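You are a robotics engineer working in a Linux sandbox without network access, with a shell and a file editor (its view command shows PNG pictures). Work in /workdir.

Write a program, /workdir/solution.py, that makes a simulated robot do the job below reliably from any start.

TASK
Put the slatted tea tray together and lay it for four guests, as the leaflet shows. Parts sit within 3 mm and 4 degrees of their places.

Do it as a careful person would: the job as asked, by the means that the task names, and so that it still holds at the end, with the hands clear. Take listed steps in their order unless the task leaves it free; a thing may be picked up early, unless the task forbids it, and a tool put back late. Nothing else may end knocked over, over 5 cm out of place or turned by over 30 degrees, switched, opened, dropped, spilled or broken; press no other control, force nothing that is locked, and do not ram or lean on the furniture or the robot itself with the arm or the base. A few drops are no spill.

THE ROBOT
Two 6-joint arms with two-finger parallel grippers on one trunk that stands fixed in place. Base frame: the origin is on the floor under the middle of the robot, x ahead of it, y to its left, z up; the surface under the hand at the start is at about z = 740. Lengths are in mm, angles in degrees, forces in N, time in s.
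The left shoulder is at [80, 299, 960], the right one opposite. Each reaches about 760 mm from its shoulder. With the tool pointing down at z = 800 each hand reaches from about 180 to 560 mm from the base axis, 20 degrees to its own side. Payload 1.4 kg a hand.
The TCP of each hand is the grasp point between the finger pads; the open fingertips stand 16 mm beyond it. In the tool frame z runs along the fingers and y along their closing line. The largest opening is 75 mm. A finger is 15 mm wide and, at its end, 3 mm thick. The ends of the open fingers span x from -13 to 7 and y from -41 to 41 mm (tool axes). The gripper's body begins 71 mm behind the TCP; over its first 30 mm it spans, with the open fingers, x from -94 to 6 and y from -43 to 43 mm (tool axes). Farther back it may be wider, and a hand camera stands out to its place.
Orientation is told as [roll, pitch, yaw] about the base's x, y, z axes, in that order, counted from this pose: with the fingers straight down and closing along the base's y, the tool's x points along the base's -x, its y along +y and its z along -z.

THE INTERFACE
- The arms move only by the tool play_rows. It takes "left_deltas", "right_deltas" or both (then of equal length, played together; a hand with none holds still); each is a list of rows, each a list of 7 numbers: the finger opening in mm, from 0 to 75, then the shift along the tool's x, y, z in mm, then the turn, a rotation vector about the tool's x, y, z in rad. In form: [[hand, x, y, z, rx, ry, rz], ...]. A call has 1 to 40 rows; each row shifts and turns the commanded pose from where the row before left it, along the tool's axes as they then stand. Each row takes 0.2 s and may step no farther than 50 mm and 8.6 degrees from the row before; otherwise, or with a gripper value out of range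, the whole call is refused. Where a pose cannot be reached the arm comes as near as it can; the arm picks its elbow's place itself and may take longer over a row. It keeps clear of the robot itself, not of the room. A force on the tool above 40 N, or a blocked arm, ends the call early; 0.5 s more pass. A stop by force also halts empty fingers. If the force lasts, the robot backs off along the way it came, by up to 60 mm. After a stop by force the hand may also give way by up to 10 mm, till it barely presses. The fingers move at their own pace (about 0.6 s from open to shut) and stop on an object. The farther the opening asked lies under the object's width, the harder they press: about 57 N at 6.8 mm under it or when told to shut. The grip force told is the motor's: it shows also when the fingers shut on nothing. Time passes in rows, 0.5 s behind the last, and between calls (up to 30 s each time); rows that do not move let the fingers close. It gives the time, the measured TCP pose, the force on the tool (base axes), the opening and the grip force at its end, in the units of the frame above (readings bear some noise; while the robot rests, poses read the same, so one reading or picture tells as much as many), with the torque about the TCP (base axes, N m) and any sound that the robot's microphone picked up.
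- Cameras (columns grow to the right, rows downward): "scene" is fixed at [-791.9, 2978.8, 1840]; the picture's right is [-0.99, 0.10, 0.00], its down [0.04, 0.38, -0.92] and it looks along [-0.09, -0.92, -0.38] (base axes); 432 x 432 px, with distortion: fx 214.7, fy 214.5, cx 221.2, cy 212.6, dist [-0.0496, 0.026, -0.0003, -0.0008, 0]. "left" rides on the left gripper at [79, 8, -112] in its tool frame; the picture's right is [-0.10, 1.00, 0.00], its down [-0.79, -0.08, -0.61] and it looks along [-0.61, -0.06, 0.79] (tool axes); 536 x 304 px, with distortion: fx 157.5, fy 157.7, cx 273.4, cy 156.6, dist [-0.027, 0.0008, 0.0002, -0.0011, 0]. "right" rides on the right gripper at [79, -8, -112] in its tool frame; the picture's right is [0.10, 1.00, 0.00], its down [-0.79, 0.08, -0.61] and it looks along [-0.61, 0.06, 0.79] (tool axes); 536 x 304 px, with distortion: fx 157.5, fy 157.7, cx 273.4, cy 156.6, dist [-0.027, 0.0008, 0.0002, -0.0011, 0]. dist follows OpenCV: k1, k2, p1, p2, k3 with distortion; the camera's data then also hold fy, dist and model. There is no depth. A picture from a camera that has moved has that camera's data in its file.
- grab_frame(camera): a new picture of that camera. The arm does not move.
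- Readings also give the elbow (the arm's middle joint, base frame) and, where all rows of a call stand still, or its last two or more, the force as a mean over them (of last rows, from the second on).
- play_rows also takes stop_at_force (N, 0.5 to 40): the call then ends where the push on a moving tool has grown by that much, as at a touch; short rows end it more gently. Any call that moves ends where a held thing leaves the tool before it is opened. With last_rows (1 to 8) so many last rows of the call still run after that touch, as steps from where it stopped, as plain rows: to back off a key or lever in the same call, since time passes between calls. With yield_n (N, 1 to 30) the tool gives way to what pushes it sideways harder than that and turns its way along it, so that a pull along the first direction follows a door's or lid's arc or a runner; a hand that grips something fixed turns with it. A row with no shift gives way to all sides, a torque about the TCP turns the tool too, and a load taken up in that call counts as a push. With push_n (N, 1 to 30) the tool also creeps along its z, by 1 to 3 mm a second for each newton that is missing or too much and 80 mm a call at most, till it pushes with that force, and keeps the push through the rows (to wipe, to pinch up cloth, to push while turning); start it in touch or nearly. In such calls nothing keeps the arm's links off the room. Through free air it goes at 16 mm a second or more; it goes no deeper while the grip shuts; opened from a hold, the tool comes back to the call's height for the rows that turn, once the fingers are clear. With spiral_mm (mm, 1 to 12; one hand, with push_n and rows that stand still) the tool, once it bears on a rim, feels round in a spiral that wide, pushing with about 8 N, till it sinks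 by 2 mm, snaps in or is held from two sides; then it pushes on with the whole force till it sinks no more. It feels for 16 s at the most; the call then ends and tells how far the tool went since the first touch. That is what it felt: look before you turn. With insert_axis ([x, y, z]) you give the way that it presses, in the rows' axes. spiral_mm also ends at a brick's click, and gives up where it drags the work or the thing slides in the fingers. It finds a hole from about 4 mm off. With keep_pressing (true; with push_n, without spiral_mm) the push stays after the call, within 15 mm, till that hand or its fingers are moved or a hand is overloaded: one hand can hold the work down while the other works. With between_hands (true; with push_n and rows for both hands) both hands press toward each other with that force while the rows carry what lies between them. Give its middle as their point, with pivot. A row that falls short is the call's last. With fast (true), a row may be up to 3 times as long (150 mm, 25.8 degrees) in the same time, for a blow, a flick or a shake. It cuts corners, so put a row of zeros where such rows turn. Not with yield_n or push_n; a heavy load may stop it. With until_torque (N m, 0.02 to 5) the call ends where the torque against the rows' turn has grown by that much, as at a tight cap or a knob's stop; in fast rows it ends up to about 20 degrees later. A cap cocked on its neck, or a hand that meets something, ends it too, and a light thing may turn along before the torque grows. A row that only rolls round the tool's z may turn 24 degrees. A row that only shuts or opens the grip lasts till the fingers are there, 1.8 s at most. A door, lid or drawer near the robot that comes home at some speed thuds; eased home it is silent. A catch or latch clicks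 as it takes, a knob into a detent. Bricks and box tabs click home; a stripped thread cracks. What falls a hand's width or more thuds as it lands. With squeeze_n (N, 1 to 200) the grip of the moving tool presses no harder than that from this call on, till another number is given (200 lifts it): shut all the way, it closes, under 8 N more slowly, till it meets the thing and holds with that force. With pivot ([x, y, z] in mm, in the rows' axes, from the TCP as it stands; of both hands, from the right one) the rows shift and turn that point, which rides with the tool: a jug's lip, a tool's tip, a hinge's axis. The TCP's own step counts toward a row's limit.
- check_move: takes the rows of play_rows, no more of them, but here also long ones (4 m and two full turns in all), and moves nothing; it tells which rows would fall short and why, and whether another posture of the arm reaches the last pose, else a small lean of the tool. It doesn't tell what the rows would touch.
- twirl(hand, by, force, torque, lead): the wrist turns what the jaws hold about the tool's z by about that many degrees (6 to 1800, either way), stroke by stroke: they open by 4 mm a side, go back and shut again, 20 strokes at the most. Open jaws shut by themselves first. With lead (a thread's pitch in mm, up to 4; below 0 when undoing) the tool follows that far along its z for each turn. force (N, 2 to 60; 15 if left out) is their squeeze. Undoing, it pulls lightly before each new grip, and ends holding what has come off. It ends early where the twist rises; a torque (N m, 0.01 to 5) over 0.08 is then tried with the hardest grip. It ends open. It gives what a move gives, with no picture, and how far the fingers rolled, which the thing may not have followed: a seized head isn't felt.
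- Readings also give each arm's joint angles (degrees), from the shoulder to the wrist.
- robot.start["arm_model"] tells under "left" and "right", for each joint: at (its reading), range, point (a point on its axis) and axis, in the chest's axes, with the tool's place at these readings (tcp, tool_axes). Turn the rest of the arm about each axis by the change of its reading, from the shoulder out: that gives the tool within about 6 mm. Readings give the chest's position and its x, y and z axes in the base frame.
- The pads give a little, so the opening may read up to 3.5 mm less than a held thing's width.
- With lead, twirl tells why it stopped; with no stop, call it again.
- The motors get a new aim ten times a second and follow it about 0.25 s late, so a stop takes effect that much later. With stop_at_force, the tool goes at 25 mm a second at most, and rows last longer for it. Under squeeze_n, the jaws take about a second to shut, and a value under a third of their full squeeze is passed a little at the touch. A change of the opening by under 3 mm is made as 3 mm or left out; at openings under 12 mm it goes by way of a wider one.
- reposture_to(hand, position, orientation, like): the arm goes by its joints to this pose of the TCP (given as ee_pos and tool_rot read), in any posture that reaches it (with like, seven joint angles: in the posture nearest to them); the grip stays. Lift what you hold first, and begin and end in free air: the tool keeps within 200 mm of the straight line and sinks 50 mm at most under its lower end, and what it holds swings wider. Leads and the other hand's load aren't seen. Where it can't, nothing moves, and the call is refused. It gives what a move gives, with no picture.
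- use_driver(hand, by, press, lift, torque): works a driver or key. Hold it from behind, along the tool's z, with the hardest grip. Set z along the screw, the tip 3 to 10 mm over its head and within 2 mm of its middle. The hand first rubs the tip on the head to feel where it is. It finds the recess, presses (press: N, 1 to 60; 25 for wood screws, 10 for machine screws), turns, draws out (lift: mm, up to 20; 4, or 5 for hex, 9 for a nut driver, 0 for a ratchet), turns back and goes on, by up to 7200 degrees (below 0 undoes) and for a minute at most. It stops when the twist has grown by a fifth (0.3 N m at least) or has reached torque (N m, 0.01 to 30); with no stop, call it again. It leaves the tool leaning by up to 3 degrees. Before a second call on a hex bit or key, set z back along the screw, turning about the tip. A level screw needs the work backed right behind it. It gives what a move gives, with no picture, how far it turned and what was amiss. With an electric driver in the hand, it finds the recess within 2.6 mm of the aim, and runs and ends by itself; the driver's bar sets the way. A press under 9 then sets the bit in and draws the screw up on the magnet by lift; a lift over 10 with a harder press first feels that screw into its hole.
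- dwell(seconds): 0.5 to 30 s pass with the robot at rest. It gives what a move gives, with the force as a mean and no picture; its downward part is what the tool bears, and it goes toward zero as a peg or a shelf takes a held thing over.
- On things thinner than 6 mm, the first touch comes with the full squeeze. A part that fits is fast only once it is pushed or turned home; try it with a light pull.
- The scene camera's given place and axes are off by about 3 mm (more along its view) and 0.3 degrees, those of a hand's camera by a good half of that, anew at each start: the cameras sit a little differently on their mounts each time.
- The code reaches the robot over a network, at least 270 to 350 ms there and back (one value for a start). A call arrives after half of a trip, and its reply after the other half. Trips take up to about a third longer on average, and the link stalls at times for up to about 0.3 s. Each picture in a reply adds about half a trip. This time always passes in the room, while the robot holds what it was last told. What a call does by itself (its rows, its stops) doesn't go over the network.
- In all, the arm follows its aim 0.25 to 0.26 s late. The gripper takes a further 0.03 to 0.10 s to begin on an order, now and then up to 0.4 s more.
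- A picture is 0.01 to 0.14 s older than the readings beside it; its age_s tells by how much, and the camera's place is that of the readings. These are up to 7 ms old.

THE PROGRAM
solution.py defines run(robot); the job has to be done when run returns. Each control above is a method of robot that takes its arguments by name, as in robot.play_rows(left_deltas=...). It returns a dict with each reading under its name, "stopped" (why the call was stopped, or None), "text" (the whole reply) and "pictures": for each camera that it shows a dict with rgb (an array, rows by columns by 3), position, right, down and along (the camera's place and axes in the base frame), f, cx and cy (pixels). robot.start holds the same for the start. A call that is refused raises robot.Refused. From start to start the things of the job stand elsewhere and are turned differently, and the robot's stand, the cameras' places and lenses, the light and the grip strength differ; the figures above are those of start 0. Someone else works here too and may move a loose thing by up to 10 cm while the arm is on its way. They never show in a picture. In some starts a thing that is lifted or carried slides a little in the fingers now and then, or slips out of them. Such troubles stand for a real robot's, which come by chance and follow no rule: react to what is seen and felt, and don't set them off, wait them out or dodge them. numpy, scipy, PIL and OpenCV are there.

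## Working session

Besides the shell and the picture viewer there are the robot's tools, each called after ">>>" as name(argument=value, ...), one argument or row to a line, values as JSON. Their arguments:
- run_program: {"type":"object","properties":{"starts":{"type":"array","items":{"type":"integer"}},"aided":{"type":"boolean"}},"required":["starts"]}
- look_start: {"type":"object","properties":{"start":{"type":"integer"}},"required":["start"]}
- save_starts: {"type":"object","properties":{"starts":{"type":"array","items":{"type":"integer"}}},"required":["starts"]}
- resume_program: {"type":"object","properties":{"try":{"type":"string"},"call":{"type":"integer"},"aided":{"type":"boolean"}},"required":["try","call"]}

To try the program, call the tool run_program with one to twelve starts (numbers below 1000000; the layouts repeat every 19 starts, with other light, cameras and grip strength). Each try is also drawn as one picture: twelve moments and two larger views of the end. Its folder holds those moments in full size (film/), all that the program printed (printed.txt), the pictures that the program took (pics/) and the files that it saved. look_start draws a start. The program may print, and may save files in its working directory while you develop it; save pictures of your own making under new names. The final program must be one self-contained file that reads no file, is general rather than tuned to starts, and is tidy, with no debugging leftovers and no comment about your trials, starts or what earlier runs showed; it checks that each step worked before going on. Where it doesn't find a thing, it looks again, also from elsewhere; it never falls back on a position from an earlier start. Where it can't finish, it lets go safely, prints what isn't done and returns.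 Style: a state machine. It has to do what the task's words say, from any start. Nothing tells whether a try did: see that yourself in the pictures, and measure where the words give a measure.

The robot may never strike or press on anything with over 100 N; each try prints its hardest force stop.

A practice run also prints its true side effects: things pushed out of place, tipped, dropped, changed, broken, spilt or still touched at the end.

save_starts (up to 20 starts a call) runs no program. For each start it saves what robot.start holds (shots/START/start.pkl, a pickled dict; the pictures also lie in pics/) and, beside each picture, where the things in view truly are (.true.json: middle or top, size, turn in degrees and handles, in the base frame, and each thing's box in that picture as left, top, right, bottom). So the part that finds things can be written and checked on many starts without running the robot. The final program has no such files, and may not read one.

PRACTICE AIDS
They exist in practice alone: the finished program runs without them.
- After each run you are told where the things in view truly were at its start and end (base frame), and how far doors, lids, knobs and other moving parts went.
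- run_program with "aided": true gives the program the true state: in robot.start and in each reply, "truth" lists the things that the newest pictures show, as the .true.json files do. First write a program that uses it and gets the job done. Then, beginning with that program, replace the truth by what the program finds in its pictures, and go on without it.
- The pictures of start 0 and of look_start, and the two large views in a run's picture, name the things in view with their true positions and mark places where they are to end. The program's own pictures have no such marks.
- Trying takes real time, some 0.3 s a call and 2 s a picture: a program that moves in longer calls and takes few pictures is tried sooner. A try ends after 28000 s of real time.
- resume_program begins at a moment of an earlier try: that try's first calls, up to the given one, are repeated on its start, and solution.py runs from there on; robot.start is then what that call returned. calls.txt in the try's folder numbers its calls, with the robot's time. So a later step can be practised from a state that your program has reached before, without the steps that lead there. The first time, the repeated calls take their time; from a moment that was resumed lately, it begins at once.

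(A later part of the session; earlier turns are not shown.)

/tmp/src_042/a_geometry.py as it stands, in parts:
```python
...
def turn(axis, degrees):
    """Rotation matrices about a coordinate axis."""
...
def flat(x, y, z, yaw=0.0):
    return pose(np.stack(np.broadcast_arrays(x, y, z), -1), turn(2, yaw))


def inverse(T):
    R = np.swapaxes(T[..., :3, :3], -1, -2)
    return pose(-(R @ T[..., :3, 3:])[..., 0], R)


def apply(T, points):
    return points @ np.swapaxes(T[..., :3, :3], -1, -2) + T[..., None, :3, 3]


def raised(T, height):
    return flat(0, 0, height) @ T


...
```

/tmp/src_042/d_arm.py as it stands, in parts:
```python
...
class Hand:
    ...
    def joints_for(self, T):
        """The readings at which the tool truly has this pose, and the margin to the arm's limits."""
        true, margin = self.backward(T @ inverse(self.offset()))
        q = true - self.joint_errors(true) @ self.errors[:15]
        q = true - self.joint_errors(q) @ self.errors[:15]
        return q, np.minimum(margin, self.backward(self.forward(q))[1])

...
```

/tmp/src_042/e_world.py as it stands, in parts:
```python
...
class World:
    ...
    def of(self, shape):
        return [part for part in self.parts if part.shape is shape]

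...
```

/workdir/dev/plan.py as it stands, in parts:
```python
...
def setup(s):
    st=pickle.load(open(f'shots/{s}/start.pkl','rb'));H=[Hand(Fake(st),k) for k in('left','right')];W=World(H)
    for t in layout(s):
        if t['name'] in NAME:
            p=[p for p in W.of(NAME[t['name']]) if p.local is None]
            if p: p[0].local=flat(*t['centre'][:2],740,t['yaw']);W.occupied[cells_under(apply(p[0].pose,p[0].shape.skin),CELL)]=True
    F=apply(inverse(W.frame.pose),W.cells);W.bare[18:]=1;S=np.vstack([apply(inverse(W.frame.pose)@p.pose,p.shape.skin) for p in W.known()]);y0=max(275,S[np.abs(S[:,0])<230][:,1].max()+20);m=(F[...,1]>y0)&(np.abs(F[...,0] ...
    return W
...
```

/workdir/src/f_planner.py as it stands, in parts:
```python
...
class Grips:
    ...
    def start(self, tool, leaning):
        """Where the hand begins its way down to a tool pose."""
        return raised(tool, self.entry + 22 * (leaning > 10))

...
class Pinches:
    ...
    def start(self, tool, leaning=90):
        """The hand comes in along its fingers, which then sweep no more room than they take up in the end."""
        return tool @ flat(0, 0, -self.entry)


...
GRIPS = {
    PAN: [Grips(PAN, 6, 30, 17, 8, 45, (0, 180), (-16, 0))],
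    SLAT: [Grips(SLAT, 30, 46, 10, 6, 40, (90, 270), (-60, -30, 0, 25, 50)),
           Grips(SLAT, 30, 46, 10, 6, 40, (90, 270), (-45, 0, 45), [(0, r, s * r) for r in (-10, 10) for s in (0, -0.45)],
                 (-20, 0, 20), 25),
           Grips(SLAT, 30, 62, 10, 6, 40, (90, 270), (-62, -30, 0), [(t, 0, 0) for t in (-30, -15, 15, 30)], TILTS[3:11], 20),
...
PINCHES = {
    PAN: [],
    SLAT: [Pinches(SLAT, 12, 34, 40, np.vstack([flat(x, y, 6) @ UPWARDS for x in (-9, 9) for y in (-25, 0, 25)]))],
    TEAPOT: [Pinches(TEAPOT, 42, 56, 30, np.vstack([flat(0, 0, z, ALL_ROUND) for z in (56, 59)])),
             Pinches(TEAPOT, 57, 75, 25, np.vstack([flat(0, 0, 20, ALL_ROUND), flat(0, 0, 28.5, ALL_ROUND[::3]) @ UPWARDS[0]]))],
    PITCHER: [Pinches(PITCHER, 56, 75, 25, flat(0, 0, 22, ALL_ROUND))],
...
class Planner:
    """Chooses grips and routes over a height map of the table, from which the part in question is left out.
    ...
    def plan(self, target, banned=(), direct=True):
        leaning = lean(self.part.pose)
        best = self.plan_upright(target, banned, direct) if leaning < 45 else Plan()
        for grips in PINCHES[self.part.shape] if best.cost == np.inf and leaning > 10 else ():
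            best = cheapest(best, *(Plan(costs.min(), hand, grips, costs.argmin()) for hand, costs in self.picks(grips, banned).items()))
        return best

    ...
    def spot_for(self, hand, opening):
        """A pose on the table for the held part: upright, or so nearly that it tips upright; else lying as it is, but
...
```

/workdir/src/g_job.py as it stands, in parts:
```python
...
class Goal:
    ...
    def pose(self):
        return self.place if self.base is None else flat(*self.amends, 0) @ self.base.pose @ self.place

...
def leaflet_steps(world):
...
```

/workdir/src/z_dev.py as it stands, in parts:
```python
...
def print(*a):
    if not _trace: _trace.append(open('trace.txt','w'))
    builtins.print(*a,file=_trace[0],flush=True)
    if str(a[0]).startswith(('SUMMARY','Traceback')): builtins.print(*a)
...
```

```bash
cd /workdir/dev; cat lib.py | head -20; cat > mem.py <<'E'
# peak memory of the planner's calls
from plan import *
import tracemalloc
def peak(name,f):
    tracemalloc.start();t=time.time();r=f();p=tracemalloc.get_traced_memory()[1]>>20;tracemalloc.stop();print(f'{name} {p}MB {time.time()-t:.1f}s',end=' | ');return r
for s in (3,10):
  W=setup(s);goals=leaflet_steps(W)
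  for g in [goals[i] for i in (0,1,7,8,9,10,11)]:
    p=[p for p in W.of(g.shape) if not p.lost][0];keep=p.local;print(s,g.name,end=': ')
    P=peak('init',lambda:Planner(W,p));peak('plan',lambda:P.plan(g.pose));peak('stage',lambda:P.plan(g.pose,direct=False))
    h=W.hands[0]
    if PINCHES[g.shape]:
        A=pose(R=turn(0,90));p.local=flat(380,180,740-apply(A,g.shape.extremes)[:,2].min())@A
        pl=peak('fallen',lambda:Planner(W,p).plan(g.pose))
    else: pl=P.plan(g.pose)
    if pl.cost<np.inf:
        h=pl.hand;h.q=h.joints_for(raised(p.pose@pl.grips.held[pl.grip],35))[0];p.parent,p.local=h,inverse(pl.grips.held[pl.grip])
        peak('spot',lambda:Planner(W,p).spot_for(h,pl.grips.release))
    G=GRIPS[g.shape][0];p.parent,p.local=h,inverse(G.held[G.cost.argmin()])
    peak('spot2',lambda:Planner(W,p).spot_for(h,G.release))
    p.parent,p.local=None,keep;print()
E
python3 mem.py 2>&1 | tail -20
```

```text
import sys,pickle,glob,json,time
for _f in sorted(glob.glob('/workdir/src/[a-y]_*.py')): exec(compile(open(_f).read(),_f,'exec'))
np.set_printoptions(linewidth=220,suppress=True,precision=2)
NAME={'clay teapot':TEAPOT,'clay teapot lid':LID,'tasting cup':CUP,'tea pitcher':PITCHER,'tea sieve':SIEVE,'slat':SLAT,'drip pan':PAN,'tea tray frame':FRAME}
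def layout(s):
    th={}
    for c in ['scene','left','right']:
        for t in json.load(open(f'/workdir/shots/{s}/pics/000_{c}.true.json'))['things']: th[(t['name'],tuple(t['centre']))]=t
    return list(th.values())
def canvas(pic,sc=3): return cv2.resize((255*np.clip(pic.rgb/230,0,1)**.75).astype(np.uint8)[:,:,::-1],None,fx=sc,fy=sc,interpolation=cv2.INTER_CUBIC)
def dots(im,uv,col,sc=3):
    for u in uv: cv2.circle(im,tuple(((u+.5)*sc*8-4).astype(int)),9,col,-1,cv2.LINE_AA,3)
def overlay(im,s,col=None,sc=3): dots(im,s.pixels+s.normals*(s.jacobian@difference(s.seen,getattr(s,'fitted',s.seen)))[:,None],col or((0,255,0) if s.good else (0,0,255)),sc)
Traceback (most recent call last):
  File "/workdir/dev/mem.py", line 7, in <module>
    W=setup(s);goals=leaflet_steps(W)
  File "/workdir/dev/plan.py", line 6, in setup
    st=pickle.load(open(f'shots/{s}/start.pkl','rb'));H=[Hand(Fake(st),k) for k in('left','right')];W=World(H)
                   ~~~~^^^^^^^^^^^^^^^^^^^^^^^^^^^^^
FileNotFoundError: [Errno 2] No such file or directory: 'shots/3/start.pkl'
```

```bash
cd /workdir; python3 dev/mem.py 2>&1 | tail -20
```

```text
3 drip pan: init 23MB 0.0s | plan 14MB 0.1s | stage 14MB 0.1s | spot 28MB 0.1s | spot2 28MB 0.1s | 
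3 slat 1: init 23MB 0.0s | plan 1MB 0.1s | stage 9MB 0.6s | fallen 23MB 0.1s | spot 23MB 0.1s | spot2 23MB 0.1s | 
3 pitcher: init 23MB 0.0s | plan 3MB 0.1s | stage 17MB 0.2s | fallen 23MB 0.1s | spot 31MB 0.2s | spot2 31MB 0.1s | 
3 teapot: init 23MB 0.0s | plan 20MB 0.5s | stage 20MB 0.5s | fallen 23MB 0.2s | spot 34MB 0.1s | spot2 34MB 0.1s | 
3 sieve: init 23MB 0.0s | plan 4MB 0.1s | stage 4MB 0.2s | fallen 23MB 0.2s | spot 23MB 0.1s | spot2 23MB 0.1s | 
3 lid: init 23MB 0.0s | plan 1MB 0.1s | stage 1MB 0.1s | fallen 23MB 0.2s | spot 23MB 0.1s | spot2 23MB 0.1s | 
3 cup 1: init 23MB 0.0s | plan 4MB 0.2s | stage 4MB 0.2s | fallen 23MB 0.2s | spot 23MB 0.1s | spot2 23MB 0.1s | 
10 drip pan: init 23MB 0.0s | plan 1MB 0.1s | stage 15MB 0.2s | spot 29MB 0.1s | spot2 29MB 0.1s | 
10 slat 1: init 23MB 0.0s | plan 9MB 0.3s | stage 9MB 0.3s | fallen 23MB 0.1s | spot 23MB 0.1s | spot2 23MB 0.1s | 
10 pitcher: init 23MB 0.0s | plan 3MB 0.1s | stage 18MB 1.3s | fallen 23MB 0.1s | spot 32MB 0.1s | spot2 32MB 0.1s | 
10 teapot: init 23MB 0.0s | plan 21MB 0.4s | stage 21MB 0.4s | fallen 23MB 0.2s | spot 35MB 0.1s | spot2 35MB 0.1s | 
10 sieve: init 23MB 0.0s | plan 4MB 0.1s | stage 5MB 0.3s | fallen 23MB 0.2s | spot 23MB 0.1s | spot2 23MB 0.1s | 
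10 lid: init 23MB 0.0s | plan 3MB 0.1s | stage 4MB 0.2s | fallen 23MB 0.2s | spot 26MB 0.1s | spot2 23MB 0.1s | 
10 cup 1: init 23MB 0.0s | plan 4MB 0.1s | stage 4MB 0.2s | fallen 23MB 0.2s | spot 23MB 0.1s | spot2 23MB 0.1s | 
```

>>> run_program(
  starts=[245,246,247,248,249,250,251,252,253,254,255,256],
  aided=true,
)

```text
start 245: the program ran to its end; ended at 1275 s after 841 calls; force stops 0; side effects: none; picture: runs/045_start245/film.png
truly, at the start (base frame, mm): drip pan middle [328.0, 581.0, 752.0], turned -3.0 degrees; slat middle [216.0, 45.0, 746.0], turned 3.0 degrees; slat middle [289.0, 88.0, 746.0], turned 178.0 degrees; slat middle [360.0, 77.0, 746.0], turned -3.0 degrees; slat middle [415.0, 99.0, 746.0], turned 0.0 degrees; slat middle [470.0, 87.0, 746.0], turned 5.0 degrees; slat middle [692.0, 61.0, 746.0], turned -153.0 degrees; clay teapot middle [436.0, 765.0, 768.0], turned -37.0 degrees; clay teapot lid middle [299.0, 806.0, 754.0], turned -168.0 degrees; tea pitcher middle [511.0, -106.0, 773.0], turned -67.0 degrees; tea sieve middle [292.0, -172.0, 753.0], turned -107.0 degrees; tasting cup middle [521.0, 572.0, 756.0], turned 141.0 degrees; tasting cup middle [530.0, 467.0, 756.0], turned 114.0 degrees; tasting cup middle [453.0, 448.0, 756.0], turned -110.0 degrees; tasting cup middle [470.0, 284.0, 756.0], turned -88.0 degrees; tea tray frame middle [320.0, 350.0, 764.0], turned -90.0 degrees
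truly, at the end (base frame, mm): drip pan middle [320.0, 351.0, 760.0], turned 90.0 degrees; slat middle [320.0, 291.0, 782.0], turned 90.0 degrees; slat middle [321.0, 450.0, 782.0], turned -90.0 degrees; slat middle [320.0, 411.0, 782.0], turned 90.0 degrees; slat middle [320.0, 371.0, 782.0], turned 90.0 degrees; slat middle [320.0, 331.0, 782.0], turned 90.0 degrees; slat middle [321.0, 251.0, 782.0], turned 90.0 degrees; clay teapot middle [355.0, 410.0, 816.0], turned -90.0 degrees; clay teapot lid middle [355.0, 410.0, 851.0], turned 166.0 degrees; tea pitcher middle [355.0, 289.0, 821.0], turned 90.0 degrees; tea sieve middle [355.0, 288.0, 853.0], turned -136.0 degrees; tasting cup middle [274.0, 257.0, 804.0], turned 111.0 degrees; tasting cup middle [273.0, 318.0, 804.0], turned 106.0 degrees; tasting cup middle [273.0, 444.0, 804.0], turned -99.0 degrees; tasting cup middle [272.0, 381.0, 804.0], turned -26.0 degrees; tea tray frame middle [320.0, 351.0, 764.0], turned -90.0 degrees
SUMMARY troubles 0 states 173 mem 163 [('cup 1', 2), ('cup 2', 2)] undone []

start 246: the program ran to its end; ended at 1431 s after 957 calls; force stops 0; side effects: none; picture: runs/045_start246/film.png
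truly, at the start (base frame, mm): drip pan middle [438.0, 601.0, 752.0], turned 178.0 degrees; slat middle [316.0, 18.0, 746.0], turned 4.0 degrees; slat middle [387.0, 71.0, 746.0], turned -2.0 degrees; slat middle [451.0, 67.0, 746.0], turned 12.0 degrees; slat middle [521.0, 86.0, 746.0], turned -1.0 degrees; slat middle [601.0, 156.0, 746.0], turned -2.0 degrees; slat middle [681.0, 2.0, 746.0], turned -20.0 degrees; clay teapot middle [432.0, 872.0, 768.0], turned 176.0 degrees; clay teapot lid middle [401.0, 767.0, 754.0], turned 119.0 degrees; tea pitcher middle [373.0, -137.0, 773.0], turned -28.0 degrees; tea sieve middle [495.0, -146.0, 753.0], turned -13.0 degrees; tasting cup middle [671.0, 670.0, 756.0], turned -177.0 degrees; tasting cup middle [571.0, 397.0, 756.0], turned -86.0 degrees; tasting cup middle [555.0, 290.0, 756.0], turned 78.0 degrees; tasting cup middle [573.0, 472.0, 756.0], turned 21.0 degrees; tea tray frame middle [420.0, 350.0, 764.0], turned -90.0 degrees
truly, at the end (base frame, mm): drip pan middle [420.0, 349.0, 760.0], turned -90.0 degrees; slat middle [421.0, 450.0, 782.0], turned 90.0 degrees; slat middle [421.0, 410.0, 782.0], turned 90.0 degrees; slat middle [420.0, 370.0, 782.0], turned 90.0 degrees; slat middle [420.0, 330.0, 782.0], turned 90.0 degrees; slat middle [419.0, 291.0, 782.0], turned -90.0 degrees; slat middle [421.0, 251.0, 782.0], turned -90.0 degrees; clay teapot middle [454.0, 409.0, 816.0], turned -89.0 degrees; clay teapot lid middle [453.0, 410.0, 851.0], turned 111.0 degrees; tea pitcher middle [456.0, 290.0, 821.0], turned 89.0 degrees; tea sieve middle [455.0, 290.0, 853.0], turned -129.0 degrees; tasting cup middle [373.0, 258.0, 804.0], turned 71.0 degrees; tasting cup middle [373.0, 443.0, 804.0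], turned 51.0 degrees; tasting cup middle [372.0, 381.0, 804.0], turned -129.0 degrees; tasting cup middle [374.0, 320.0, 804.0], turned 3.0 degrees; tea tray frame middle [420.0, 350.0, 764.0], turned -90.0 degrees
SUMMARY troubles 1 states 183 mem 219 [] undone []

start 247: the program ran to its end; ended at 1179 s after 781 calls; force stops 0; side effects: none; picture: runs/045_start247/film.png
truly, at the start (base frame, mm): drip pan middle [419.0, 589.0, 752.0], turned 2.0 degrees; slat middle [314.0, 63.0, 746.0], turned 3.0 degrees; slat middle [388.0, 90.0, 746.0], turned -7.0 degrees; slat middle [459.0, 75.0, 746.0], turned -7.0 degrees; slat middle [515.0, 99.0, 746.0], turned 0.0 degrees; slat middle [571.0, 60.0, 746.0], turned -4.0 degrees; slat middle [737.0, 167.0, 746.0], turned 94.0 degrees; clay teapot middle [436.0, 734.0, 768.0], turned -87.0 degrees; clay teapot lid middle [361.0, 767.0, 754.0], turned -117.0 degrees; tea pitcher middle [465.0, -101.0, 773.0], turned 40.0 degrees; tea sieve middle [374.0, -110.0, 753.0], turned -77.0 degrees; tasting cup middle [554.0, 397.0, 756.0], turned 27.0 degrees; tasting cup middle [596.0, 541.0, 756.0], turned -177.0 degrees; tasting cup middle [591.0, 239.0, 756.0], turned 106.0 degrees; tea tray frame middle [420.0, 350.0, 764.0], turned -90.0 degrees; jasmine middle [475.0, -690.0, 758.0], turned -65.0 degrees
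truly, at the end (base frame, mm): drip pan middle [419.0, 351.0, 760.0], turned 90.0 degrees; slat middle [420.0, 451.0, 782.0], turned 90.0 degrees; slat middle [421.0, 411.0, 782.0], turned 90.0 degrees; slat middle [420.0, 371.0, 782.0], turned 90.0 degrees; slat middle [419.0, 331.0, 782.0], turned 90.0 degrees; slat middle [421.0, 291.0, 782.0], turned -90.0 degrees; slat middle [420.0, 251.0, 782.0], turned 90.0 degrees; clay teapot middle [455.0, 410.0, 816.0], turned -91.0 degrees; clay teapot lid middle [455.0, 411.0, 851.0], turned 19.0 degrees; tea pitcher middle [455.0, 291.0, 821.0], turned 89.0 degrees; tea sieve middle [456.0, 292.0, 853.0], turned -28.0 degrees; tasting cup middle [373.0, 444.0, 804.0], turned 66.0 degrees; tasting cup middle [374.0, 319.0, 804.0], turned 132.0 degrees; tasting cup middle [373.0, 383.0, 804.0], turned -24.0 degrees; tasting cup middle [374.0, 259.0, 804.0], turned 93.0 degrees; tea tray frame middle [420.0, 351.0, 764.0], turned -90.0 degrees
SUMMARY troubles 0 states 167 mem 162 [('lid', 2)] undone []

start 248: the program ran to its end; ended at 1125 s after 738 calls; force stops 0; side effects: none; picture: runs/045_start248/film.png
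truly, at the start (base frame, mm): drip pan middle [339.0, 600.0, 752.0], turned -2.0 degrees; slat middle [231.0, 61.0, 746.0], turned -6.0 degrees; slat middle [298.0, 110.0, 746.0], turned -1.0 degrees; slat middle [352.0, 71.0, 746.0], turned 5.0 degrees; slat middle [413.0, 79.0, 746.0], turned -2.0 degrees; slat middle [464.0, 75.0, 746.0], turned 0.0 degrees; slat middle [522.0, 92.0, 746.0], turned 175.0 degrees; clay teapot middle [318.0, 859.0, 768.0], turned -161.0 degrees; clay teapot lid middle [448.0, 744.0, 754.0], turned 41.0 degrees; tea pitcher middle [545.0, -111.0, 773.0], turned -35.0 degrees; tea sieve middle [330.0, -109.0, 753.0], turned 169.0 degrees; tasting cup middle [505.0, 387.0, 756.0], turned 121.0 degrees; tasting cup middle [515.0, 544.0, 756.0], turned 67.0 degrees; tasting cup middle [487.0, 309.0, 756.0], turned -19.0 degrees; tasting cup middle [497.0, 227.0, 756.0], turned 38.0 degrees; tea tray frame middle [320.0, 350.0, 764.0], turned -90.0 degrees
truly, at the end (base frame, mm): drip pan middle [319.0, 350.0, 760.0], turned 90.0 degrees; slat middle [320.0, 251.0, 782.0], turned 90.0 degrees; slat middle [320.0, 410.0, 782.0], turned 90.0 degrees; slat middle [320.0, 450.0, 782.0], turned 90.0 degrees; slat middle [319.0, 370.0, 782.0], turned 90.0 degrees; slat middle [320.0, 330.0, 782.0], turned 90.0 degrees; slat middle [320.0, 291.0, 782.0], turned 90.0 degrees; clay teapot middle [353.0, 409.0, 816.0], turned -87.0 degrees; clay teapot lid middle [354.0, 410.0, 851.0], turned 80.0 degrees; tea pitcher middle [355.0, 290.0, 821.0], turned 90.0 degrees; tea sieve middle [354.0, 291.0, 853.0], turned -42.0 degrees; tasting cup middle [272.0, 443.0, 804.0], turned 110.0 degrees; tasting cup middle [272.0, 256.0, 804.0],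 turned -174.0 degrees; tasting cup middle [272.0, 382.0, 804.0], turned 41.0 degrees; tasting cup middle [273.0, 319.0, 804.0], turned 107.0 degrees; tea tray frame middle [320.0, 350.0, 764.0], turned -90.0 degrees
SUMMARY troubles 0 states 155 mem 163 [('pitcher', 2), ('lid', 2)] undone []

start 249: the program ran to its end; ended at 1229 s after 845 calls; force stops 0; side effects: none; picture: runs/045_start249/film.png
truly, at the start (base frame, mm): drip pan middle [357.0, 591.0, 752.0], turned 5.0 degrees; slat middle [243.0, 313.0, 746.0], turned 3.0 degrees; slat middle [292.0, 78.0, 746.0], turned -15.0 degrees; slat middle [402.0, 83.0, 746.0], turned -6.0 degrees; slat middle [462.0, 94.0, 746.0], turned 1.0 degrees; slat middle [526.0, 107.0, 746.0], turned -6.0 degrees; slat middle [583.0, 84.0, 746.0], turned 1.0 degrees; clay teapot middle [462.0, 853.0, 768.0], turned -55.0 degrees; clay teapot lid middle [547.0, 677.0, 754.0], turned -93.0 degrees; tea pitcher middle [472.0, -67.0, 773.0], turned -78.0 degrees; tea sieve middle [312.0, -89.0, 753.0], turned 176.0 degrees; tasting cup middle [565.0, 609.0, 756.0], turned -2.0 degrees; tasting cup middle [571.0, 290.0, 756.0], turned 39.0 degrees; tasting cup middle [559.0, 412.0, 756.0], turned -119.0 degrees; tea tray frame middle [370.0, 350.0, 764.0], turned -90.0 degrees; jasmine middle [425.0, -690.0, 758.0], turned -65.0 degrees
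truly, at the end (base frame, mm): drip pan middle [369.0, 350.0, 760.0], turned 90.0 degrees; slat middle [369.0, 251.0, 782.0], turned 90.0 degrees; slat middle [369.0, 451.0, 782.0], turned 90.0 degrees; slat middle [369.0, 411.0, 782.0], turned 90.0 degrees; slat middle [369.0, 371.0, 782.0], turned 90.0 degrees; slat middle [370.0, 331.0, 782.0], turned -90.0 degrees; slat middle [370.0, 291.0, 782.0], turned -90.0 degrees; clay teapot middle [405.0, 409.0, 816.0], turned -90.0 degrees; clay teapot lid middle [405.0, 412.0, 851.0], turned 117.0 degrees; tea pitcher middle [406.0, 291.0, 821.0], turned 92.0 degrees; tea sieve middle [404.0, 290.0, 853.0], turned 177.0 degrees; tasting cup middle [324.0, 321.0, 804.0], turned -84.0 degrees; tasting cup middle [322.0, 382.0, 804.0], turned -132.0 degrees; tasting cup middle [322.0, 444.0, 804.0], turned -162.0 degrees; tasting cup middle [323.0, 258.0, 804.0], turned -30.0 degrees; tea tray frame middle [370.0, 350.0, 764.0], turned -90.0 degrees
SUMMARY troubles 0 states 177 mem 171 [] undone []

start 250: the program ran to its end; ended at 198 s after 113 calls; force stops 0; side effects: none; picture: runs/045_start250/film.png
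truly, at the start (base frame, mm): drip pan middle [644.0, 195.0, 752.0], turned -52.0 degrees; slat middle [209.0, -121.0, 746.0], turned -52.0 degrees; slat middle [236.0, -198.0, 746.0], turned -44.0 degrees; slat middle [342.0, -176.0, 746.0], turned -47.0 degrees; slat middle [354.0, -240.0, 746.0], turned -49.0 degrees; slat middle [423.0, -276.0, 746.0], turned -47.0 degrees; slat middle [465.0, -411.0, 746.0], turned 32.0 degrees; clay teapot middle [802.0, 307.0, 768.0], turned 14.0 degrees; clay teapot lid middle [694.0, 362.0, 754.0], turned 7.0 degrees; tea pitcher middle [413.0, -466.0, 773.0], turned -47.0 degrees; tea sieve middle [253.0, -379.0, 753.0], turned 44.0 degrees; tasting cup middle [699.0, 1.0, 756.0], turned 34.0 degrees; tasting cup middle [635.0, -73.0, 756.0], turned -37.0 degrees; tasting cup middle [593.0, -151.0, 756.0], turned -35.0 degrees; tasting cup middle [531.0, -193.0, 756.0], turned -120.0 degrees; tea tray frame middle [474.0, 21.0, 764.0], turned -135.0 degrees
truly, at the end (base frame, mm): drip pan middle [730.0, 177.0, 752.0], turned -52.0 degrees; slat middle [354.0, -240.0, 746.0], turned -49.0 degrees; slat middle [423.0, -276.0, 746.0], turned -47.0 degrees; slat middle [465.0, -411.0, 746.0], turned 32.0 degrees; clay teapot middle [802.0, 307.0, 768.0], turned 14.0 degrees; clay teapot lid middle [694.0, 362.0, 754.0], turned 7.0 degrees; tea pitcher middle [413.0, -466.0, 773.0], turned -47.0 degrees; tea sieve middle [253.0, -379.0, 753.0], turned 44.0 degrees; tasting cup middle [699.0, 1.0, 756.0], turned 34.0 degrees; tasting cup middle [635.0, -73.0, 756.0], turned -37.0 degrees; tasting cup middle [593.0, -151.0, 756.0], turned -35.0 degrees; tasting cup middle [531.0, -193.0, 756.0], turned -120.0 degrees
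SUMMARY troubles 1 states 25 mem 224 [('drip pan', 0), ('slat 1', 0), ('slat 2', 0), ('slat 3', 0), ('slat 4', 0), ('slat 5', 0), ('slat 6', 0), ('pitcher', 0), ('teapot', 0), ('sieve', 0), ('lid', 0), ('cup 1', 0), ('cup 2', 0), ('cup 3', 0), ('cup 4', 0)] undone ['drip pan', 'slat 1', 'slat 2', 'slat 3', 'slat 4', 'slat 5', 'slat 6', 'pitcher', 'teapot', 'sieve', 'lid', 'cup 1', 'cup 2', 'cup 3', 'cup 4']

start 251: the program ran to its end; ended at 1053 s after 712 calls; force stops 0; side effects: none; picture: runs/045_start251/film.png
truly, at the start (base frame, mm): drip pan middle [326.0, 629.0, 752.0], turned 0.0 degrees; slat middle [240.0, 166.0, 746.0], turned 2.0 degrees; slat middle [295.0, 149.0, 746.0], turned 1.0 degrees; slat middle [357.0, 135.0, 746.0], turned -6.0 degrees; slat middle [415.0, 149.0, 746.0], turned 0.0 degrees; slat middle [479.0, 146.0, 746.0], turned 2.0 degrees; slat middle [609.0, 63.0, 746.0], turned 3.0 degrees; clay teapot middle [509.0, 823.0, 768.0], turned 29.0 degrees; clay teapot lid middle [235.0, 908.0, 754.0], turned 101.0 degrees; tea pitcher middle [478.0, 0.0, 773.0], turned -39.0 degrees; tea sieve middle [365.0, -100.0, 753.0], turned 68.0 degrees; tasting cup middle [466.0, 481.0, 756.0], turned -119.0 degrees; tasting cup middle [460.0, 365.0, 756.0], turned -89.0 degrees; tasting cup middle [469.0, 283.0, 756.0], turned -87.0 degrees; tea tray frame middle [320.0, 400.0, 764.0], turned -90.0 degrees; jasmine middle [375.0, -640.0, 758.0], turned -65.0 degrees
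truly, at the end (base frame, mm): drip pan middle [319.0, 400.0, 760.0], turned 90.0 degrees; slat middle [320.0, 341.0, 782.0], turned 90.0 degrees; slat middle [320.0, 500.0, 782.0], turned 90.0 degrees; slat middle [320.0, 460.0, 782.0], turned 90.0 degrees; slat middle [320.0, 421.0, 782.0], turned 90.0 degrees; slat middle [320.0, 380.0, 782.0], turned 90.0 degrees; slat middle [320.0, 301.0, 782.0], turned -90.0 degrees; clay teapot middle [355.0, 459.0, 816.0], turned -90.0 degrees; clay teapot lid middle [355.0, 459.0, 851.0], turned 140.0 degrees; tea pitcher middle [354.0, 341.0, 821.0], turned 90.0 degrees; tea sieve middle [355.0, 340.0, 853.0], turned -133.0 degrees; tasting cup middle [274.0, 310.0, 804.0], turned 84.0 degrees; tasting cup middle [272.0, 431.0, 804.0], turned -99.0 degrees; tasting cup middle [273.0, 371.0, 804.0], turned -109.0 degrees; tasting cup middle [271.0, 493.0, 804.0], turned -119.0 degrees; tea tray frame middle [320.0, 400.0, 764.0], turned -90.0 degrees
SUMMARY troubles 0 states 163 mem 161 [('drip pan', 2)] undone []

start 252: the program ran to its end; ended at 1149 s after 766 calls; force stops 0; side effects: none; picture: runs/045_start252/film.png
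truly, at the start (base frame, mm): drip pan middle [382.0, 601.0, 752.0], turned 0.0 degrees; slat middle [260.0, 108.0, 746.0], turned 15.0 degrees; slat middle [344.0, 53.0, 746.0], turned 169.0 degrees; slat middle [408.0, 20.0, 746.0], turned -179.0 degrees; slat middle [471.0, 106.0, 746.0], turned -1.0 degrees; slat middle [525.0, 91.0, 746.0], turned 1.0 degrees; slat middle [615.0, 12.0, 746.0], turned -25.0 degrees; clay teapot middle [388.0, 793.0, 768.0], turned -15.0 degrees; clay teapot lid middle [285.0, 768.0, 754.0], turned -4.0 degrees; tea pitcher middle [486.0, -49.0, 773.0], turned 67.0 degrees; tea sieve middle [427.0, -156.0, 753.0], turned -174.0 degrees; tasting cup middle [596.0, 521.0, 756.0], turned 88.0 degrees; tasting cup middle [535.0, 404.0, 756.0], turned -154.0 degrees; tasting cup middle [537.0, 309.0, 756.0], turned -78.0 degrees; tasting cup middle [600.0, 232.0, 756.0], turned -113.0 degrees; tea tray frame middle [370.0, 350.0, 764.0], turned -90.0 degrees
truly, at the end (base frame, mm): drip pan middle [370.0, 349.0, 760.0], turned 90.0 degrees; slat middle [369.0, 410.0, 782.0], turned 90.0 degrees; slat middle [370.0, 450.0, 782.0], turned -90.0 degrees; slat middle [371.0, 330.0, 782.0], turned -90.0 degrees; slat middle [370.0, 370.0, 782.0], turned 90.0 degrees; slat middle [371.0, 291.0, 782.0], turned 90.0 degrees; slat middle [370.0, 251.0, 782.0], turned -90.0 degrees; clay teapot middle [404.0, 408.0, 816.0], turned -90.0 degrees; clay teapot lid middle [405.0, 409.0, 851.0], turned 69.0 degrees; tea pitcher middle [405.0, 290.0, 821.0], turned 91.0 degrees; tea sieve middle [405.0, 289.0, 853.0], turned 168.0 degrees; tasting cup middle [324.0, 257.0, 804.0], turned 139.0 degrees; tasting cup middle [322.0, 443.0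, 804.0], turned 178.0 degrees; tasting cup middle [323.0, 381.0, 804.0], turned -68.0 degrees; tasting cup middle [323.0, 320.0, 804.0], turned -108.0 degrees; tea tray frame middle [370.0, 350.0, 764.0], turned -90.0 degrees
SUMMARY troubles 0 states 170 mem 161 [('teapot', 2), ('lid', 2), ('cup 4', 2)] undone []

start 253: the program ran to its end; ended at 1185 s after 820 calls; force stops 0; side effects: none; picture: runs/045_start253/film.png
truly, at the start (base frame, mm): drip pan middle [395.0, 590.0, 752.0], turned 0.0 degrees; slat middle [277.0, 79.0, 746.0], turned -3.0 degrees; slat middle [341.0, 114.0, 746.0], turned 1.0 degrees; slat middle [401.0, 67.0, 746.0], turned -6.0 degrees; slat middle [476.0, 74.0, 746.0], turned 1.0 degrees; slat middle [525.0, 91.0, 746.0], turned 1.0 degrees; slat middle [646.0, 15.0, 746.0], turned -72.0 degrees; clay teapot middle [434.0, 774.0, 768.0], turned -100.0 degrees; clay teapot lid middle [254.0, 714.0, 754.0], turned -74.0 degrees; tea pitcher middle [471.0, -95.0, 773.0], turned -11.0 degrees; tea sieve middle [315.0, -127.0, 753.0], turned 99.0 degrees; tasting cup middle [573.0, 544.0, 756.0], turned 125.0 degrees; tasting cup middle [600.0, 293.0, 756.0], turned 84.0 degrees; tasting cup middle [521.0, 334.0, 756.0], turned 154.0 degrees; tasting cup middle [594.0, 206.0, 756.0], turned 125.0 degrees; tea tray frame middle [370.0, 350.0, 764.0], turned -90.0 degrees
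truly, at the end (base frame, mm): drip pan middle [370.0, 351.0, 760.0], turned 90.0 degrees; slat middle [369.0, 451.0, 782.0], turned 90.0 degrees; slat middle [370.0, 371.0, 782.0], turned 90.0 degrees; slat middle [371.0, 411.0, 782.0], turned 90.0 degrees; slat middle [369.0, 331.0, 782.0], turned 90.0 degrees; slat middle [371.0, 291.0, 782.0], turned 90.0 degrees; slat middle [369.0, 251.0, 782.0], turned -90.0 degrees; clay teapot middle [405.0, 410.0, 816.0], turned -90.0 degrees; clay teapot lid middle [405.0, 413.0, 851.0], turned -141.0 degrees; tea pitcher middle [405.0, 290.0, 821.0], turned 89.0 degrees; tea sieve middle [404.0, 290.0, 853.0], turned -52.0 degrees; tasting cup middle [324.0, 256.0, 804.0], turned 177.0 degrees; tasting cup middle [323.0, 320.0, 804.0], turned 34.0 degrees; tasting cup middle [324.0, 444.0, 804.0], turned -145.0 degrees; tasting cup middle [323.0, 381.0, 804.0], turned -7.0 degrees; tea tray frame middle [370.0, 351.0, 764.0], turned -90.0 degrees
SUMMARY troubles 0 states 163 mem 170 [('cup 1', 2), ('cup 2', 2)] undone []

start 254: the program ran to its end; ended at 1238 s after 831 calls; force stops 0; side effects: none; picture: runs/045_start254/film.png
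truly, at the start (base frame, mm): drip pan middle [377.0, 614.0, 752.0], turned -16.0 degrees; slat middle [285.0, 77.0, 746.0], turned 1.0 degrees; slat middle [357.0, 78.0, 746.0], turned 0.0 degrees; slat middle [409.0, 61.0, 746.0], turned 4.0 degrees; slat middle [472.0, 103.0, 746.0], turned 3.0 degrees; slat middle [531.0, 122.0, 746.0], turned -1.0 degrees; slat middle [659.0, 32.0, 746.0], turned 67.0 degrees; clay teapot middle [458.0, 823.0, 768.0], turned 138.0 degrees; clay teapot lid middle [295.0, 817.0, 754.0], turned -4.0 degrees; tea pitcher middle [476.0, -135.0, 773.0], turned 58.0 degrees; tea sieve middle [323.0, -75.0, 753.0], turned 21.0 degrees; tasting cup middle [497.0, 470.0, 756.0], turned -91.0 degrees; tasting cup middle [562.0, 380.0, 756.0], turned 155.0 degrees; tasting cup middle [564.0, 551.0, 756.0], turned 150.0 degrees; tasting cup middle [566.0, 293.0, 756.0], turned 148.0 degrees; tea tray frame middle [370.0, 350.0, 764.0], turned -90.0 degrees
truly, at the end (base frame, mm): drip pan middle [368.0, 351.0, 760.0], turned 90.0 degrees; slat middle [370.0, 450.0, 782.0], turned 90.0 degrees; slat middle [371.0, 370.0, 782.0], turned 90.0 degrees; slat middle [370.0, 411.0, 782.0], turned 90.0 degrees; slat middle [369.0, 330.0, 782.0], turned 90.0 degrees; slat middle [370.0, 291.0, 782.0], turned 90.0 degrees; slat middle [371.0, 251.0, 782.0], turned 90.0 degrees; clay teapot middle [405.0, 409.0, 816.0], turned -90.0 degrees; clay teapot lid middle [403.0, 410.0, 851.0], turned -6.0 degrees; tea pitcher middle [406.0, 290.0, 821.0], turned 90.0 degrees; tea sieve middle [405.0, 290.0, 853.0], turned 62.0 degrees; tasting cup middle [322.0, 380.0, 804.0], turned -41.0 degrees; tasting cup middle [324.0, 443.0, 804.0], turned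 -56.0 degrees; tasting cup middle [322.0, 257.0, 804.0], turned -158.0 degrees; tasting cup middle [323.0, 319.0, 804.0], turned -1.0 degrees; tea tray frame middle [370.0, 350.0, 764.0], turned -90.0 degrees
SUMMARY troubles 1 states 160 mem 163 [('pitcher', 2)] undone []

start 255: the program ran to its end; ended at 880 s after 588 calls; force stops 0; side effects: none; picture: runs/045_start255/film.png
truly, at the start (base frame, mm): drip pan middle [329.0, 597.0, 752.0], turned 1.0 degrees; slat middle [231.0, 119.0, 746.0], turned 0.0 degrees; slat middle [283.0, 89.0, 746.0], turned 5.0 degrees; slat middle [364.0, 77.0, 746.0], turned 0.0 degrees; slat middle [427.0, 107.0, 746.0], turned -1.0 degrees; slat middle [475.0, 91.0, 746.0], turned 1.0 degrees; slat middle [547.0, 105.0, 746.0], turned 6.0 degrees; clay teapot middle [332.0, 766.0, 768.0], turned -119.0 degrees; clay teapot lid middle [237.0, 779.0, 754.0], turned -17.0 degrees; tea pitcher middle [670.0, 72.0, 773.0], turned -50.0 degrees; tea sieve middle [406.0, -79.0, 753.0], turned 113.0 degrees; tasting cup middle [545.0, 522.0, 756.0], turned 87.0 degrees; tasting cup middle [484.0, 413.0, 756.0], turned 126.0 degrees; tasting cup middle [529.0, 314.0, 756.0], turned 58.0 degrees; tasting cup middle [480.0, 236.0, 756.0], turned -92.0 degrees; tea tray frame middle [320.0, 350.0, 764.0], turned -90.0 degrees
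truly, at the end (base frame, mm): drip pan middle [319.0, 348.0, 760.0], turned 90.0 degrees; slat middle [320.0, 369.0, 782.0], turned 90.0 degrees; slat middle [320.0, 409.0, 782.0], turned 90.0 degrees; slat middle [320.0, 448.0, 782.0], turned 90.0 degrees; slat middle [320.0, 290.0, 782.0], turned 90.0 degrees; slat middle [320.0, 329.0, 782.0], turned 90.0 degrees; slat middle [321.0, 250.0, 782.0], turned 90.0 degrees; clay teapot middle [356.0, 408.0, 816.0], turned -90.0 degrees; clay teapot lid middle [355.0, 409.0, 851.0], turned -66.0 degrees; tea pitcher middle [357.0, 288.0, 821.0], turned 90.0 degrees; tea sieve middle [356.0, 289.0, 853.0], turned -100.0 degrees; tasting cup middle [273.0, 256.0, 804.0], turned 125.0 degrees; tasting cup middle [272.0, 380.0, 804.0], turned 142.0 degrees; tasting cup middle [273.0, 317.0, 804.0], turned 76.0 degrees; tasting cup middle [271.0, 442.0, 804.0], turned -85.0 degrees; tea tray frame middle [320.0, 349.0, 764.0], turned -90.0 degrees
SUMMARY troubles 1 states 144 mem 215 [] undone []

start 256: the program ran to its end; ended at 1096 s after 659 calls; force stops 0; side effects: none; picture: runs/045_start256/film.png
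truly, at the start (base frame, mm): drip pan middle [416.0, 614.0, 752.0], turned -5.0 degrees; slat middle [332.0, 116.0, 746.0], turned -9.0 degrees; slat middle [394.0, 86.0, 746.0], turned 1.0 degrees; slat middle [449.0, 118.0, 746.0], turned -4.0 degrees; slat middle [512.0, 88.0, 746.0], turned 5.0 degrees; slat middle [571.0, 105.0, 746.0], turned -2.0 degrees; slat middle [654.0, 59.0, 746.0], turned -10.0 degrees; clay teapot middle [535.0, 779.0, 768.0], turned 47.0 degrees; clay teapot lid middle [369.0, 786.0, 754.0], turned 151.0 degrees; tea pitcher middle [382.0, -199.0, 773.0], turned -89.0 degrees; tea sieve middle [354.0, -56.0, 753.0], turned 117.0 degrees; tasting cup middle [618.0, 531.0, 756.0], turned 151.0 degrees; tasting cup middle [556.0, 438.0, 756.0], turned -106.0 degrees; tasting cup middle [590.0, 350.0, 756.0], turned -89.0 degrees; tea tray frame middle [420.0, 350.0, 764.0], turned -90.0 degrees
truly, at the end (base frame, mm): drip pan middle [420.0, 349.0, 760.0], turned 90.0 degrees; slat middle [420.0, 370.0, 782.0], turned 90.0 degrees; slat middle [421.0, 410.0, 782.0], turned 90.0 degrees; slat middle [420.0, 450.0, 782.0], turned 90.0 degrees; slat middle [419.0, 329.0, 782.0], turned 90.0 degrees; slat middle [419.0, 290.0, 782.0], turned -90.0 degrees; slat middle [419.0, 251.0, 782.0], turned 90.0 degrees; clay teapot middle [454.0, 408.0, 816.0], turned -90.0 degrees; clay teapot lid middle [455.0, 410.0, 851.0], turned 136.0 degrees; tea pitcher middle [455.0, 290.0, 821.0], turned 91.0 degrees; tea sieve middle [455.0, 289.0, 853.0], turned -164.0 degrees; tasting cup middle [373.0, 256.0, 804.0], turned 171.0 degrees; tasting cup middle [373.0, 382.0, 804.0], turned -157.0 degrees; tasting cup middle [374.0, 319.0,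 804.0], turned -147.0 degrees; tasting cup middle [373.0, 443.0, 804.0], turned 71.0 degrees; tea tray frame middle [420.0, 350.0, 764.0], turned -90.0 degrees
SUMMARY troubles 0 states 172 mem 230 [('pitcher', 2), ('sieve', 2), ('lid', 2)] undone []
```

```bash
cd /workdir; cut -c1-200 runs/045_start250/trace.txt | grep -v "see  [0-9]  --  *$" | sed -n 14,70p; sed -n 131,184p src/b_shapes.py; cd dev; python3 fin.py 045
```

```text
   MEM survey 115 -> 149
    48s reach drip pan left fam 0 at [634.8 183.1 740. ] lean 0 tilt 30 to ('drip pan', array([462.5,  12.9]))
     27 l see  7F P1.00   grasp [29.8  0.6 60.9  1.  -0.3 -0. ] M[636.6 182.  752.6] L0 T[644.0, 195.0, 752.0] -52.0 0
    53s grasp 
     29 l see  4F P0.99   grasp [-48.5  56.5  48.5  -0.5  -0.   -0.2] M[721.1 162.8 752.5] L0 T[730.0, 177.0, 752.0] -52.0 0
grasp: the drip pan is not where it was
    56s recover 
     32 l see  8F P1.00   M[721.2 162.8 752.5] L0 T[730.0, 177.0, 752.0] -52.0 0
no way to take the drip pan to its place
    59s search 
     34 l see  3F -- ['drip pan']  M[721.5 162.3 752.5] L0 T[730.0, 177.0, 752.0] -52.0 0
     36 l see  5F -- ['drip pan']  M[721.5 162.6 752.5] L0 T[730.0, 177.0, 752.0] -52.0 0
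     38 l see  4F -- ['drip pan']  M[721.5 162.6 752.5] L0 T[730.0, 177.0, 752.0] -52.0 0
     40 l see  6F -- ['drip pan']  M[721.5 162.6 752.5] L0 T[730.0, 177.0, 752.0] -52.0 0
     42 l see  7F -- ['drip pan']  M[721.5 162.6 752.5] L0 T[730.0, 177.0, 752.0] -52.0 0
   MEM search 149 -> 221
no way to take the drip pan to its place
    74s search 
     44 l see  3F -- ['drip pan']  M[721.6 162.8 752.5] L0 T[730.0, 177.0, 752.0] -52.0 0
     46 l see  4F -- ['drip pan']  M[721.7 162.7 752.5] L0 T[730.0, 177.0, 752.0] -52.0 0
     48 l see  6F -- ['drip pan']  M[721.7 162.8 752.5] L0 T[730.0, 177.0, 752.0] -52.0 0
     50 l see  7F -- ['drip pan']  M[721.7 162.8 752.5] L0 T[730.0, 177.0, 752.0] -52.0 0
     52 l see  7F -- ['drip pan']  M[721.7 162.7 752.5] L0 T[730.0, 177.0, 752.0] -52.0 0
no way to take the drip pan to its place
    91s search 
     54 l see  3F -- ['drip pan']  M[721.5 162.6 752.5] L0 T[730.0, 177.0, 752.0] -52.0 0
     56 l see  4F -- ['drip pan']  M[721.4 162.6 752.5] L0 T[730.0, 177.0, 752.0] -52.0 0
     58 l see  7F -- ['drip pan']  M[721.5 162.5 752.5] L0 T[730.0, 177.0, 752.0] -52.0 0
     60 l see  6F -- ['drip pan']  M[721.4 162.6 752.5] L0 T[730.0, 177.0, 752.0] -52.0 0
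     62 l see  7F -- ['drip pan']  M[721.5 162.5 752.5] L0 T[730.0, 177.0, 752.0] -52.0 0
no way to take the drip pan to its place
   106s search 
     64 l see  2F -- ['drip pan']  M[721.8 162.6 752.5] L0 T[730.0, 177.0, 752.0] -52.0 0
     66 l see  4F -- ['drip pan']  M[721.7 162.6 752.5] L0 T[730.0, 177.0, 752.0] -52.0 0
     68 l see  7F -- ['drip pan']  M[721.7 162.5 752.5] L0 T[730.0, 177.0, 752.0] -52.0 0
     70 l see  6F -- ['drip pan']  M[721.7 162.6 752.5] L0 T[730.0, 177.0, 752.0] -52.0 0
     72 l see  6F -- ['drip pan']  M[721.8 162.5 752.5] L0 T[730.0, 177.0, 752.0] -52.0 0
no way to take the drip pan to its place
   123s search 
     74 l see  2F -- ['drip pan']  M[726.2 159.3 752.5] L0 T[730.0, 177.0, 752.0] -52.0 0
     76 l see  5F -- ['drip pan']  M[726.1 159.3 752.5] L0 T[730.0, 177.0, 752.0] -52.0 0
     78 l see  7F -- ['drip pan']  M[726.1 159.2 752.5] L0 T[730.0, 177.0, 752.0] -52.0 0
     80 l see  6F -- ['drip pan']  M[726.1 159.3 752.5] L0 T[730.0, 177.0, 752.0] -52.0 0
     82 l see  6F -- ['drip pan']  M[726.2 159.3 752.5] L0 T[730.0, 177.0, 752.0] -52.0 0
no way to take the drip pan to its place
   140s search 
     84 l see  4F -- ['drip pan']  M[722.1 162.6 752.5] L0 T[730.0, 177.0, 752.0] -52.0 0
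     86 l see  5F -- ['drip pan']  M[722.  162.5 752.5] L0 T[730.0, 177.0, 752.0] -52.0 0
     88 l see  8F -- ['drip pan']  M[722.1 162.4 752.5] L0 T[730.0, 177.0, 752.0] -52.0 0
     90 l see  6F -- ['drip pan']  M[722.  162.5 752.5] L0 T[730.0, 177.0, 752.0] -52.0 0
     92 l see  6F -- ['drip pan']  M[722.1 162.4 752.5] L0 T[730.0, 177.0, 752.0] -52.0 0
no way to take the drip pan to its place
   157s search 
     94 l see  4F -- ['drip pan']  M[721.8 162.3 752.5] L0 T[730.0, 177.0, 752.0] -52.0 0
     96 l see  6F -- ['drip pan']  M[721.8 162.2 752.5] L0 T[730.0, 177.0, 752.0] -52.0 0
     98 l see  8F -- ['drip pan']  M[721.8 162.1 752.5] L0 T[730.0, 177.0, 752.0] -52.0 0
    100 l see  6F -- ['drip pan']  M[721.7 162.2 752.5] L0 T[730.0, 177.0, 752.0] -52.0 0
class Frame(Shape):
    name, half, height, waist, period, contrast = "frame", (136, 88), 48, 24, 180, DARK_RED
    inner, ledge, ledge_top, floor = (120.3, 80.4), 69.5, 36.0, 7.8

    def __init__(self):
        super().__init__()
        ledges = [line((x - 14, s * self.ledge, self.ledge_top), (x + 14, s * self.ledge, self.ledge_top), (0, s, 0), BRIGHT, 9)
                  for x in range(-100, 101, 40) for s in (-1, 1)]
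        inner = np.vstack([rectangle(*self.inner, self.height - 0.4, BRIGHT, 4, 7), *ledges])
        inner[:, OUTWARD] *= -1
        self.brinks = np.vstack([inner, rectangle(135.8, 88.2, self.height - 0.4, BRIGHT, 4, 9)])

    def distance(self, P):
        block = box_distance(P, (0, 0, self.height / 2), (*self.half, self.height / 2))
        well = box_distance(P, (0, 0, self.floor + 500), (self.inner[0], self.ledge, 500))
        pockets = box_distance(P, (0, 0, self.ledge_top + 500), (*self.inner, 500))
        return np.maximum(block, -np.minimum(well, pockets))

    def outline(self, eye, up):
        """The border against the table, and the edges at which a light top meets a dark wall."""
        top, foot = (rectangle(135.6, 88.1, z, self.contrast, 4, 7) for z in (self.height - 0.4, 0.4))
        return np.vstack([top[~facing(top, eye)], foot[facing(top, eye)], self.brinks[facing(self.brinks, eye)]])


class Pan(Shape):
    name, half, height, waist, period, contrast = "drip pan", (117, 67), 25, 20, 180, STEEL
    wall, fin, most_lean = 22.5, (29.0, 3.0), 35

    def distance(self, P):
        walls = box_distance(P[..., :2], 0, self.half) + 0.3 * (self.wall - P[..., 2])
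        shell = np.maximum(np.maximum(walls, np.abs(P[..., 2] - self.wall / 2) - self.wall / 2), np.minimum(-walls, P[..., 2]) - 2)
        return np.minimum(shell, box_distance(P, (0, 0, self.height / 2), (*self.fin, self.height / 2)))

    def outline(self, eye, up):
        return rectangle(*self.half, self.wall, self.contrast, 14, 6)


class Slat(Shape):
    name, half, height, waist, period, contrast, count, covers = "slat", (15, 79), 12, 11, 180, YELLOW, 6, Frame
    rests, most_lean = (0, 90), 110

    def distance(self, P):
        return box_distance(P, (0, 0, self.height / 2), (*self.half, self.height / 2))

    def outline(self, eye, up):
        """The border round the faces that are turned up, since only these stand out from the table."""
        half, normals = np.array([14.85, 78.9, 6]), np.vstack([np.eye(3), -np.eye(3)])
        lit = (normals @ up > 0.13) & (normals @ (eye - self.middle) > np.tile(half, 2)) | (normals @ up == np.abs(up).max())
        sides = [(self.middle + (a + b) * half, np.cross(a, b) * (half - 2), b) for a, b in product(normals[lit], normals[~lit])]
        E = np.vstack([line(at - along, at + along, outward, self.contrast, 5.5) for at, along, outward in sides if along.any()])
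        E[facing(E, eye) & (E[:, OUTWARD][:, 1] != 0) & (length(eye) < 220), CONTRAST] = BRIGHT
        shaded = E[(E[:, POINT][:, 1] * np.sign(eye[1]) < -78) & (length(eye) < 220)]
        shaded[:, CONTRAST] = SHADED_YELLOW
        return np.vstack([E, shaded])
045_start245 rip pan 0.0 slat 1.4 teapot 0.0 lid 1.0 pitcher 2.0 sieve 3.0!! cup 2.0
045_start246 rip pan 1.0 slat 1.4 teapot 1.0/1 lid 2.0 pitcher 1.0/1 sieve 0.0 cup 1.4
045_start247 rip pan 1.0 slat 1.0 teapot 0.0/1 lid 0.0 pitcher 0.0/1 sieve 1.4 cup 1.4
045_start248 rip pan 1.0 slat 1.0 teapot 2.0/3 lid 1.0 pitcher 0.0 sieve 1.4 cup 1.4
045_start249 rip pan 1.0 slat 1.4 teapot 0.0 lid 2.0 pitcher 1.4/2 sieve 1.0 cup 2.2
045_start250 no inspect
045_start251 rip pan 1.0 slat 1.0 teapot 0.0 lid 1.0 pitcher 1.4 sieve 0.0 cup 3.2!!
045_start252 rip pan 1.0 slat 1.4 teapot 1.4 lid 1.0 pitcher 0.0/1 sieve 1.0 cup 1.0
045_start253 rip pan 0.0 slat 1.0 teapot 0.0 lid 2.0 pitcher 1.0/1 sieve 1.4 cup 2.2
045_start254 rip pan 2.2 slat 1.4 teapot 0.0 lid 2.0 pitcher 1.0 sieve 0.0 cup 1.4
045_start255 rip pan 1.4 slat 1.4 teapot 1.0 lid 0.0 pitcher 2.2 sieve 1.0 cup 2.0
045_start256 rip pan 1.0 slat 1.4 teapot 1.4 lid 0.0 pitcher 0.0/1 sieve 1.0 cup 1.0
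```

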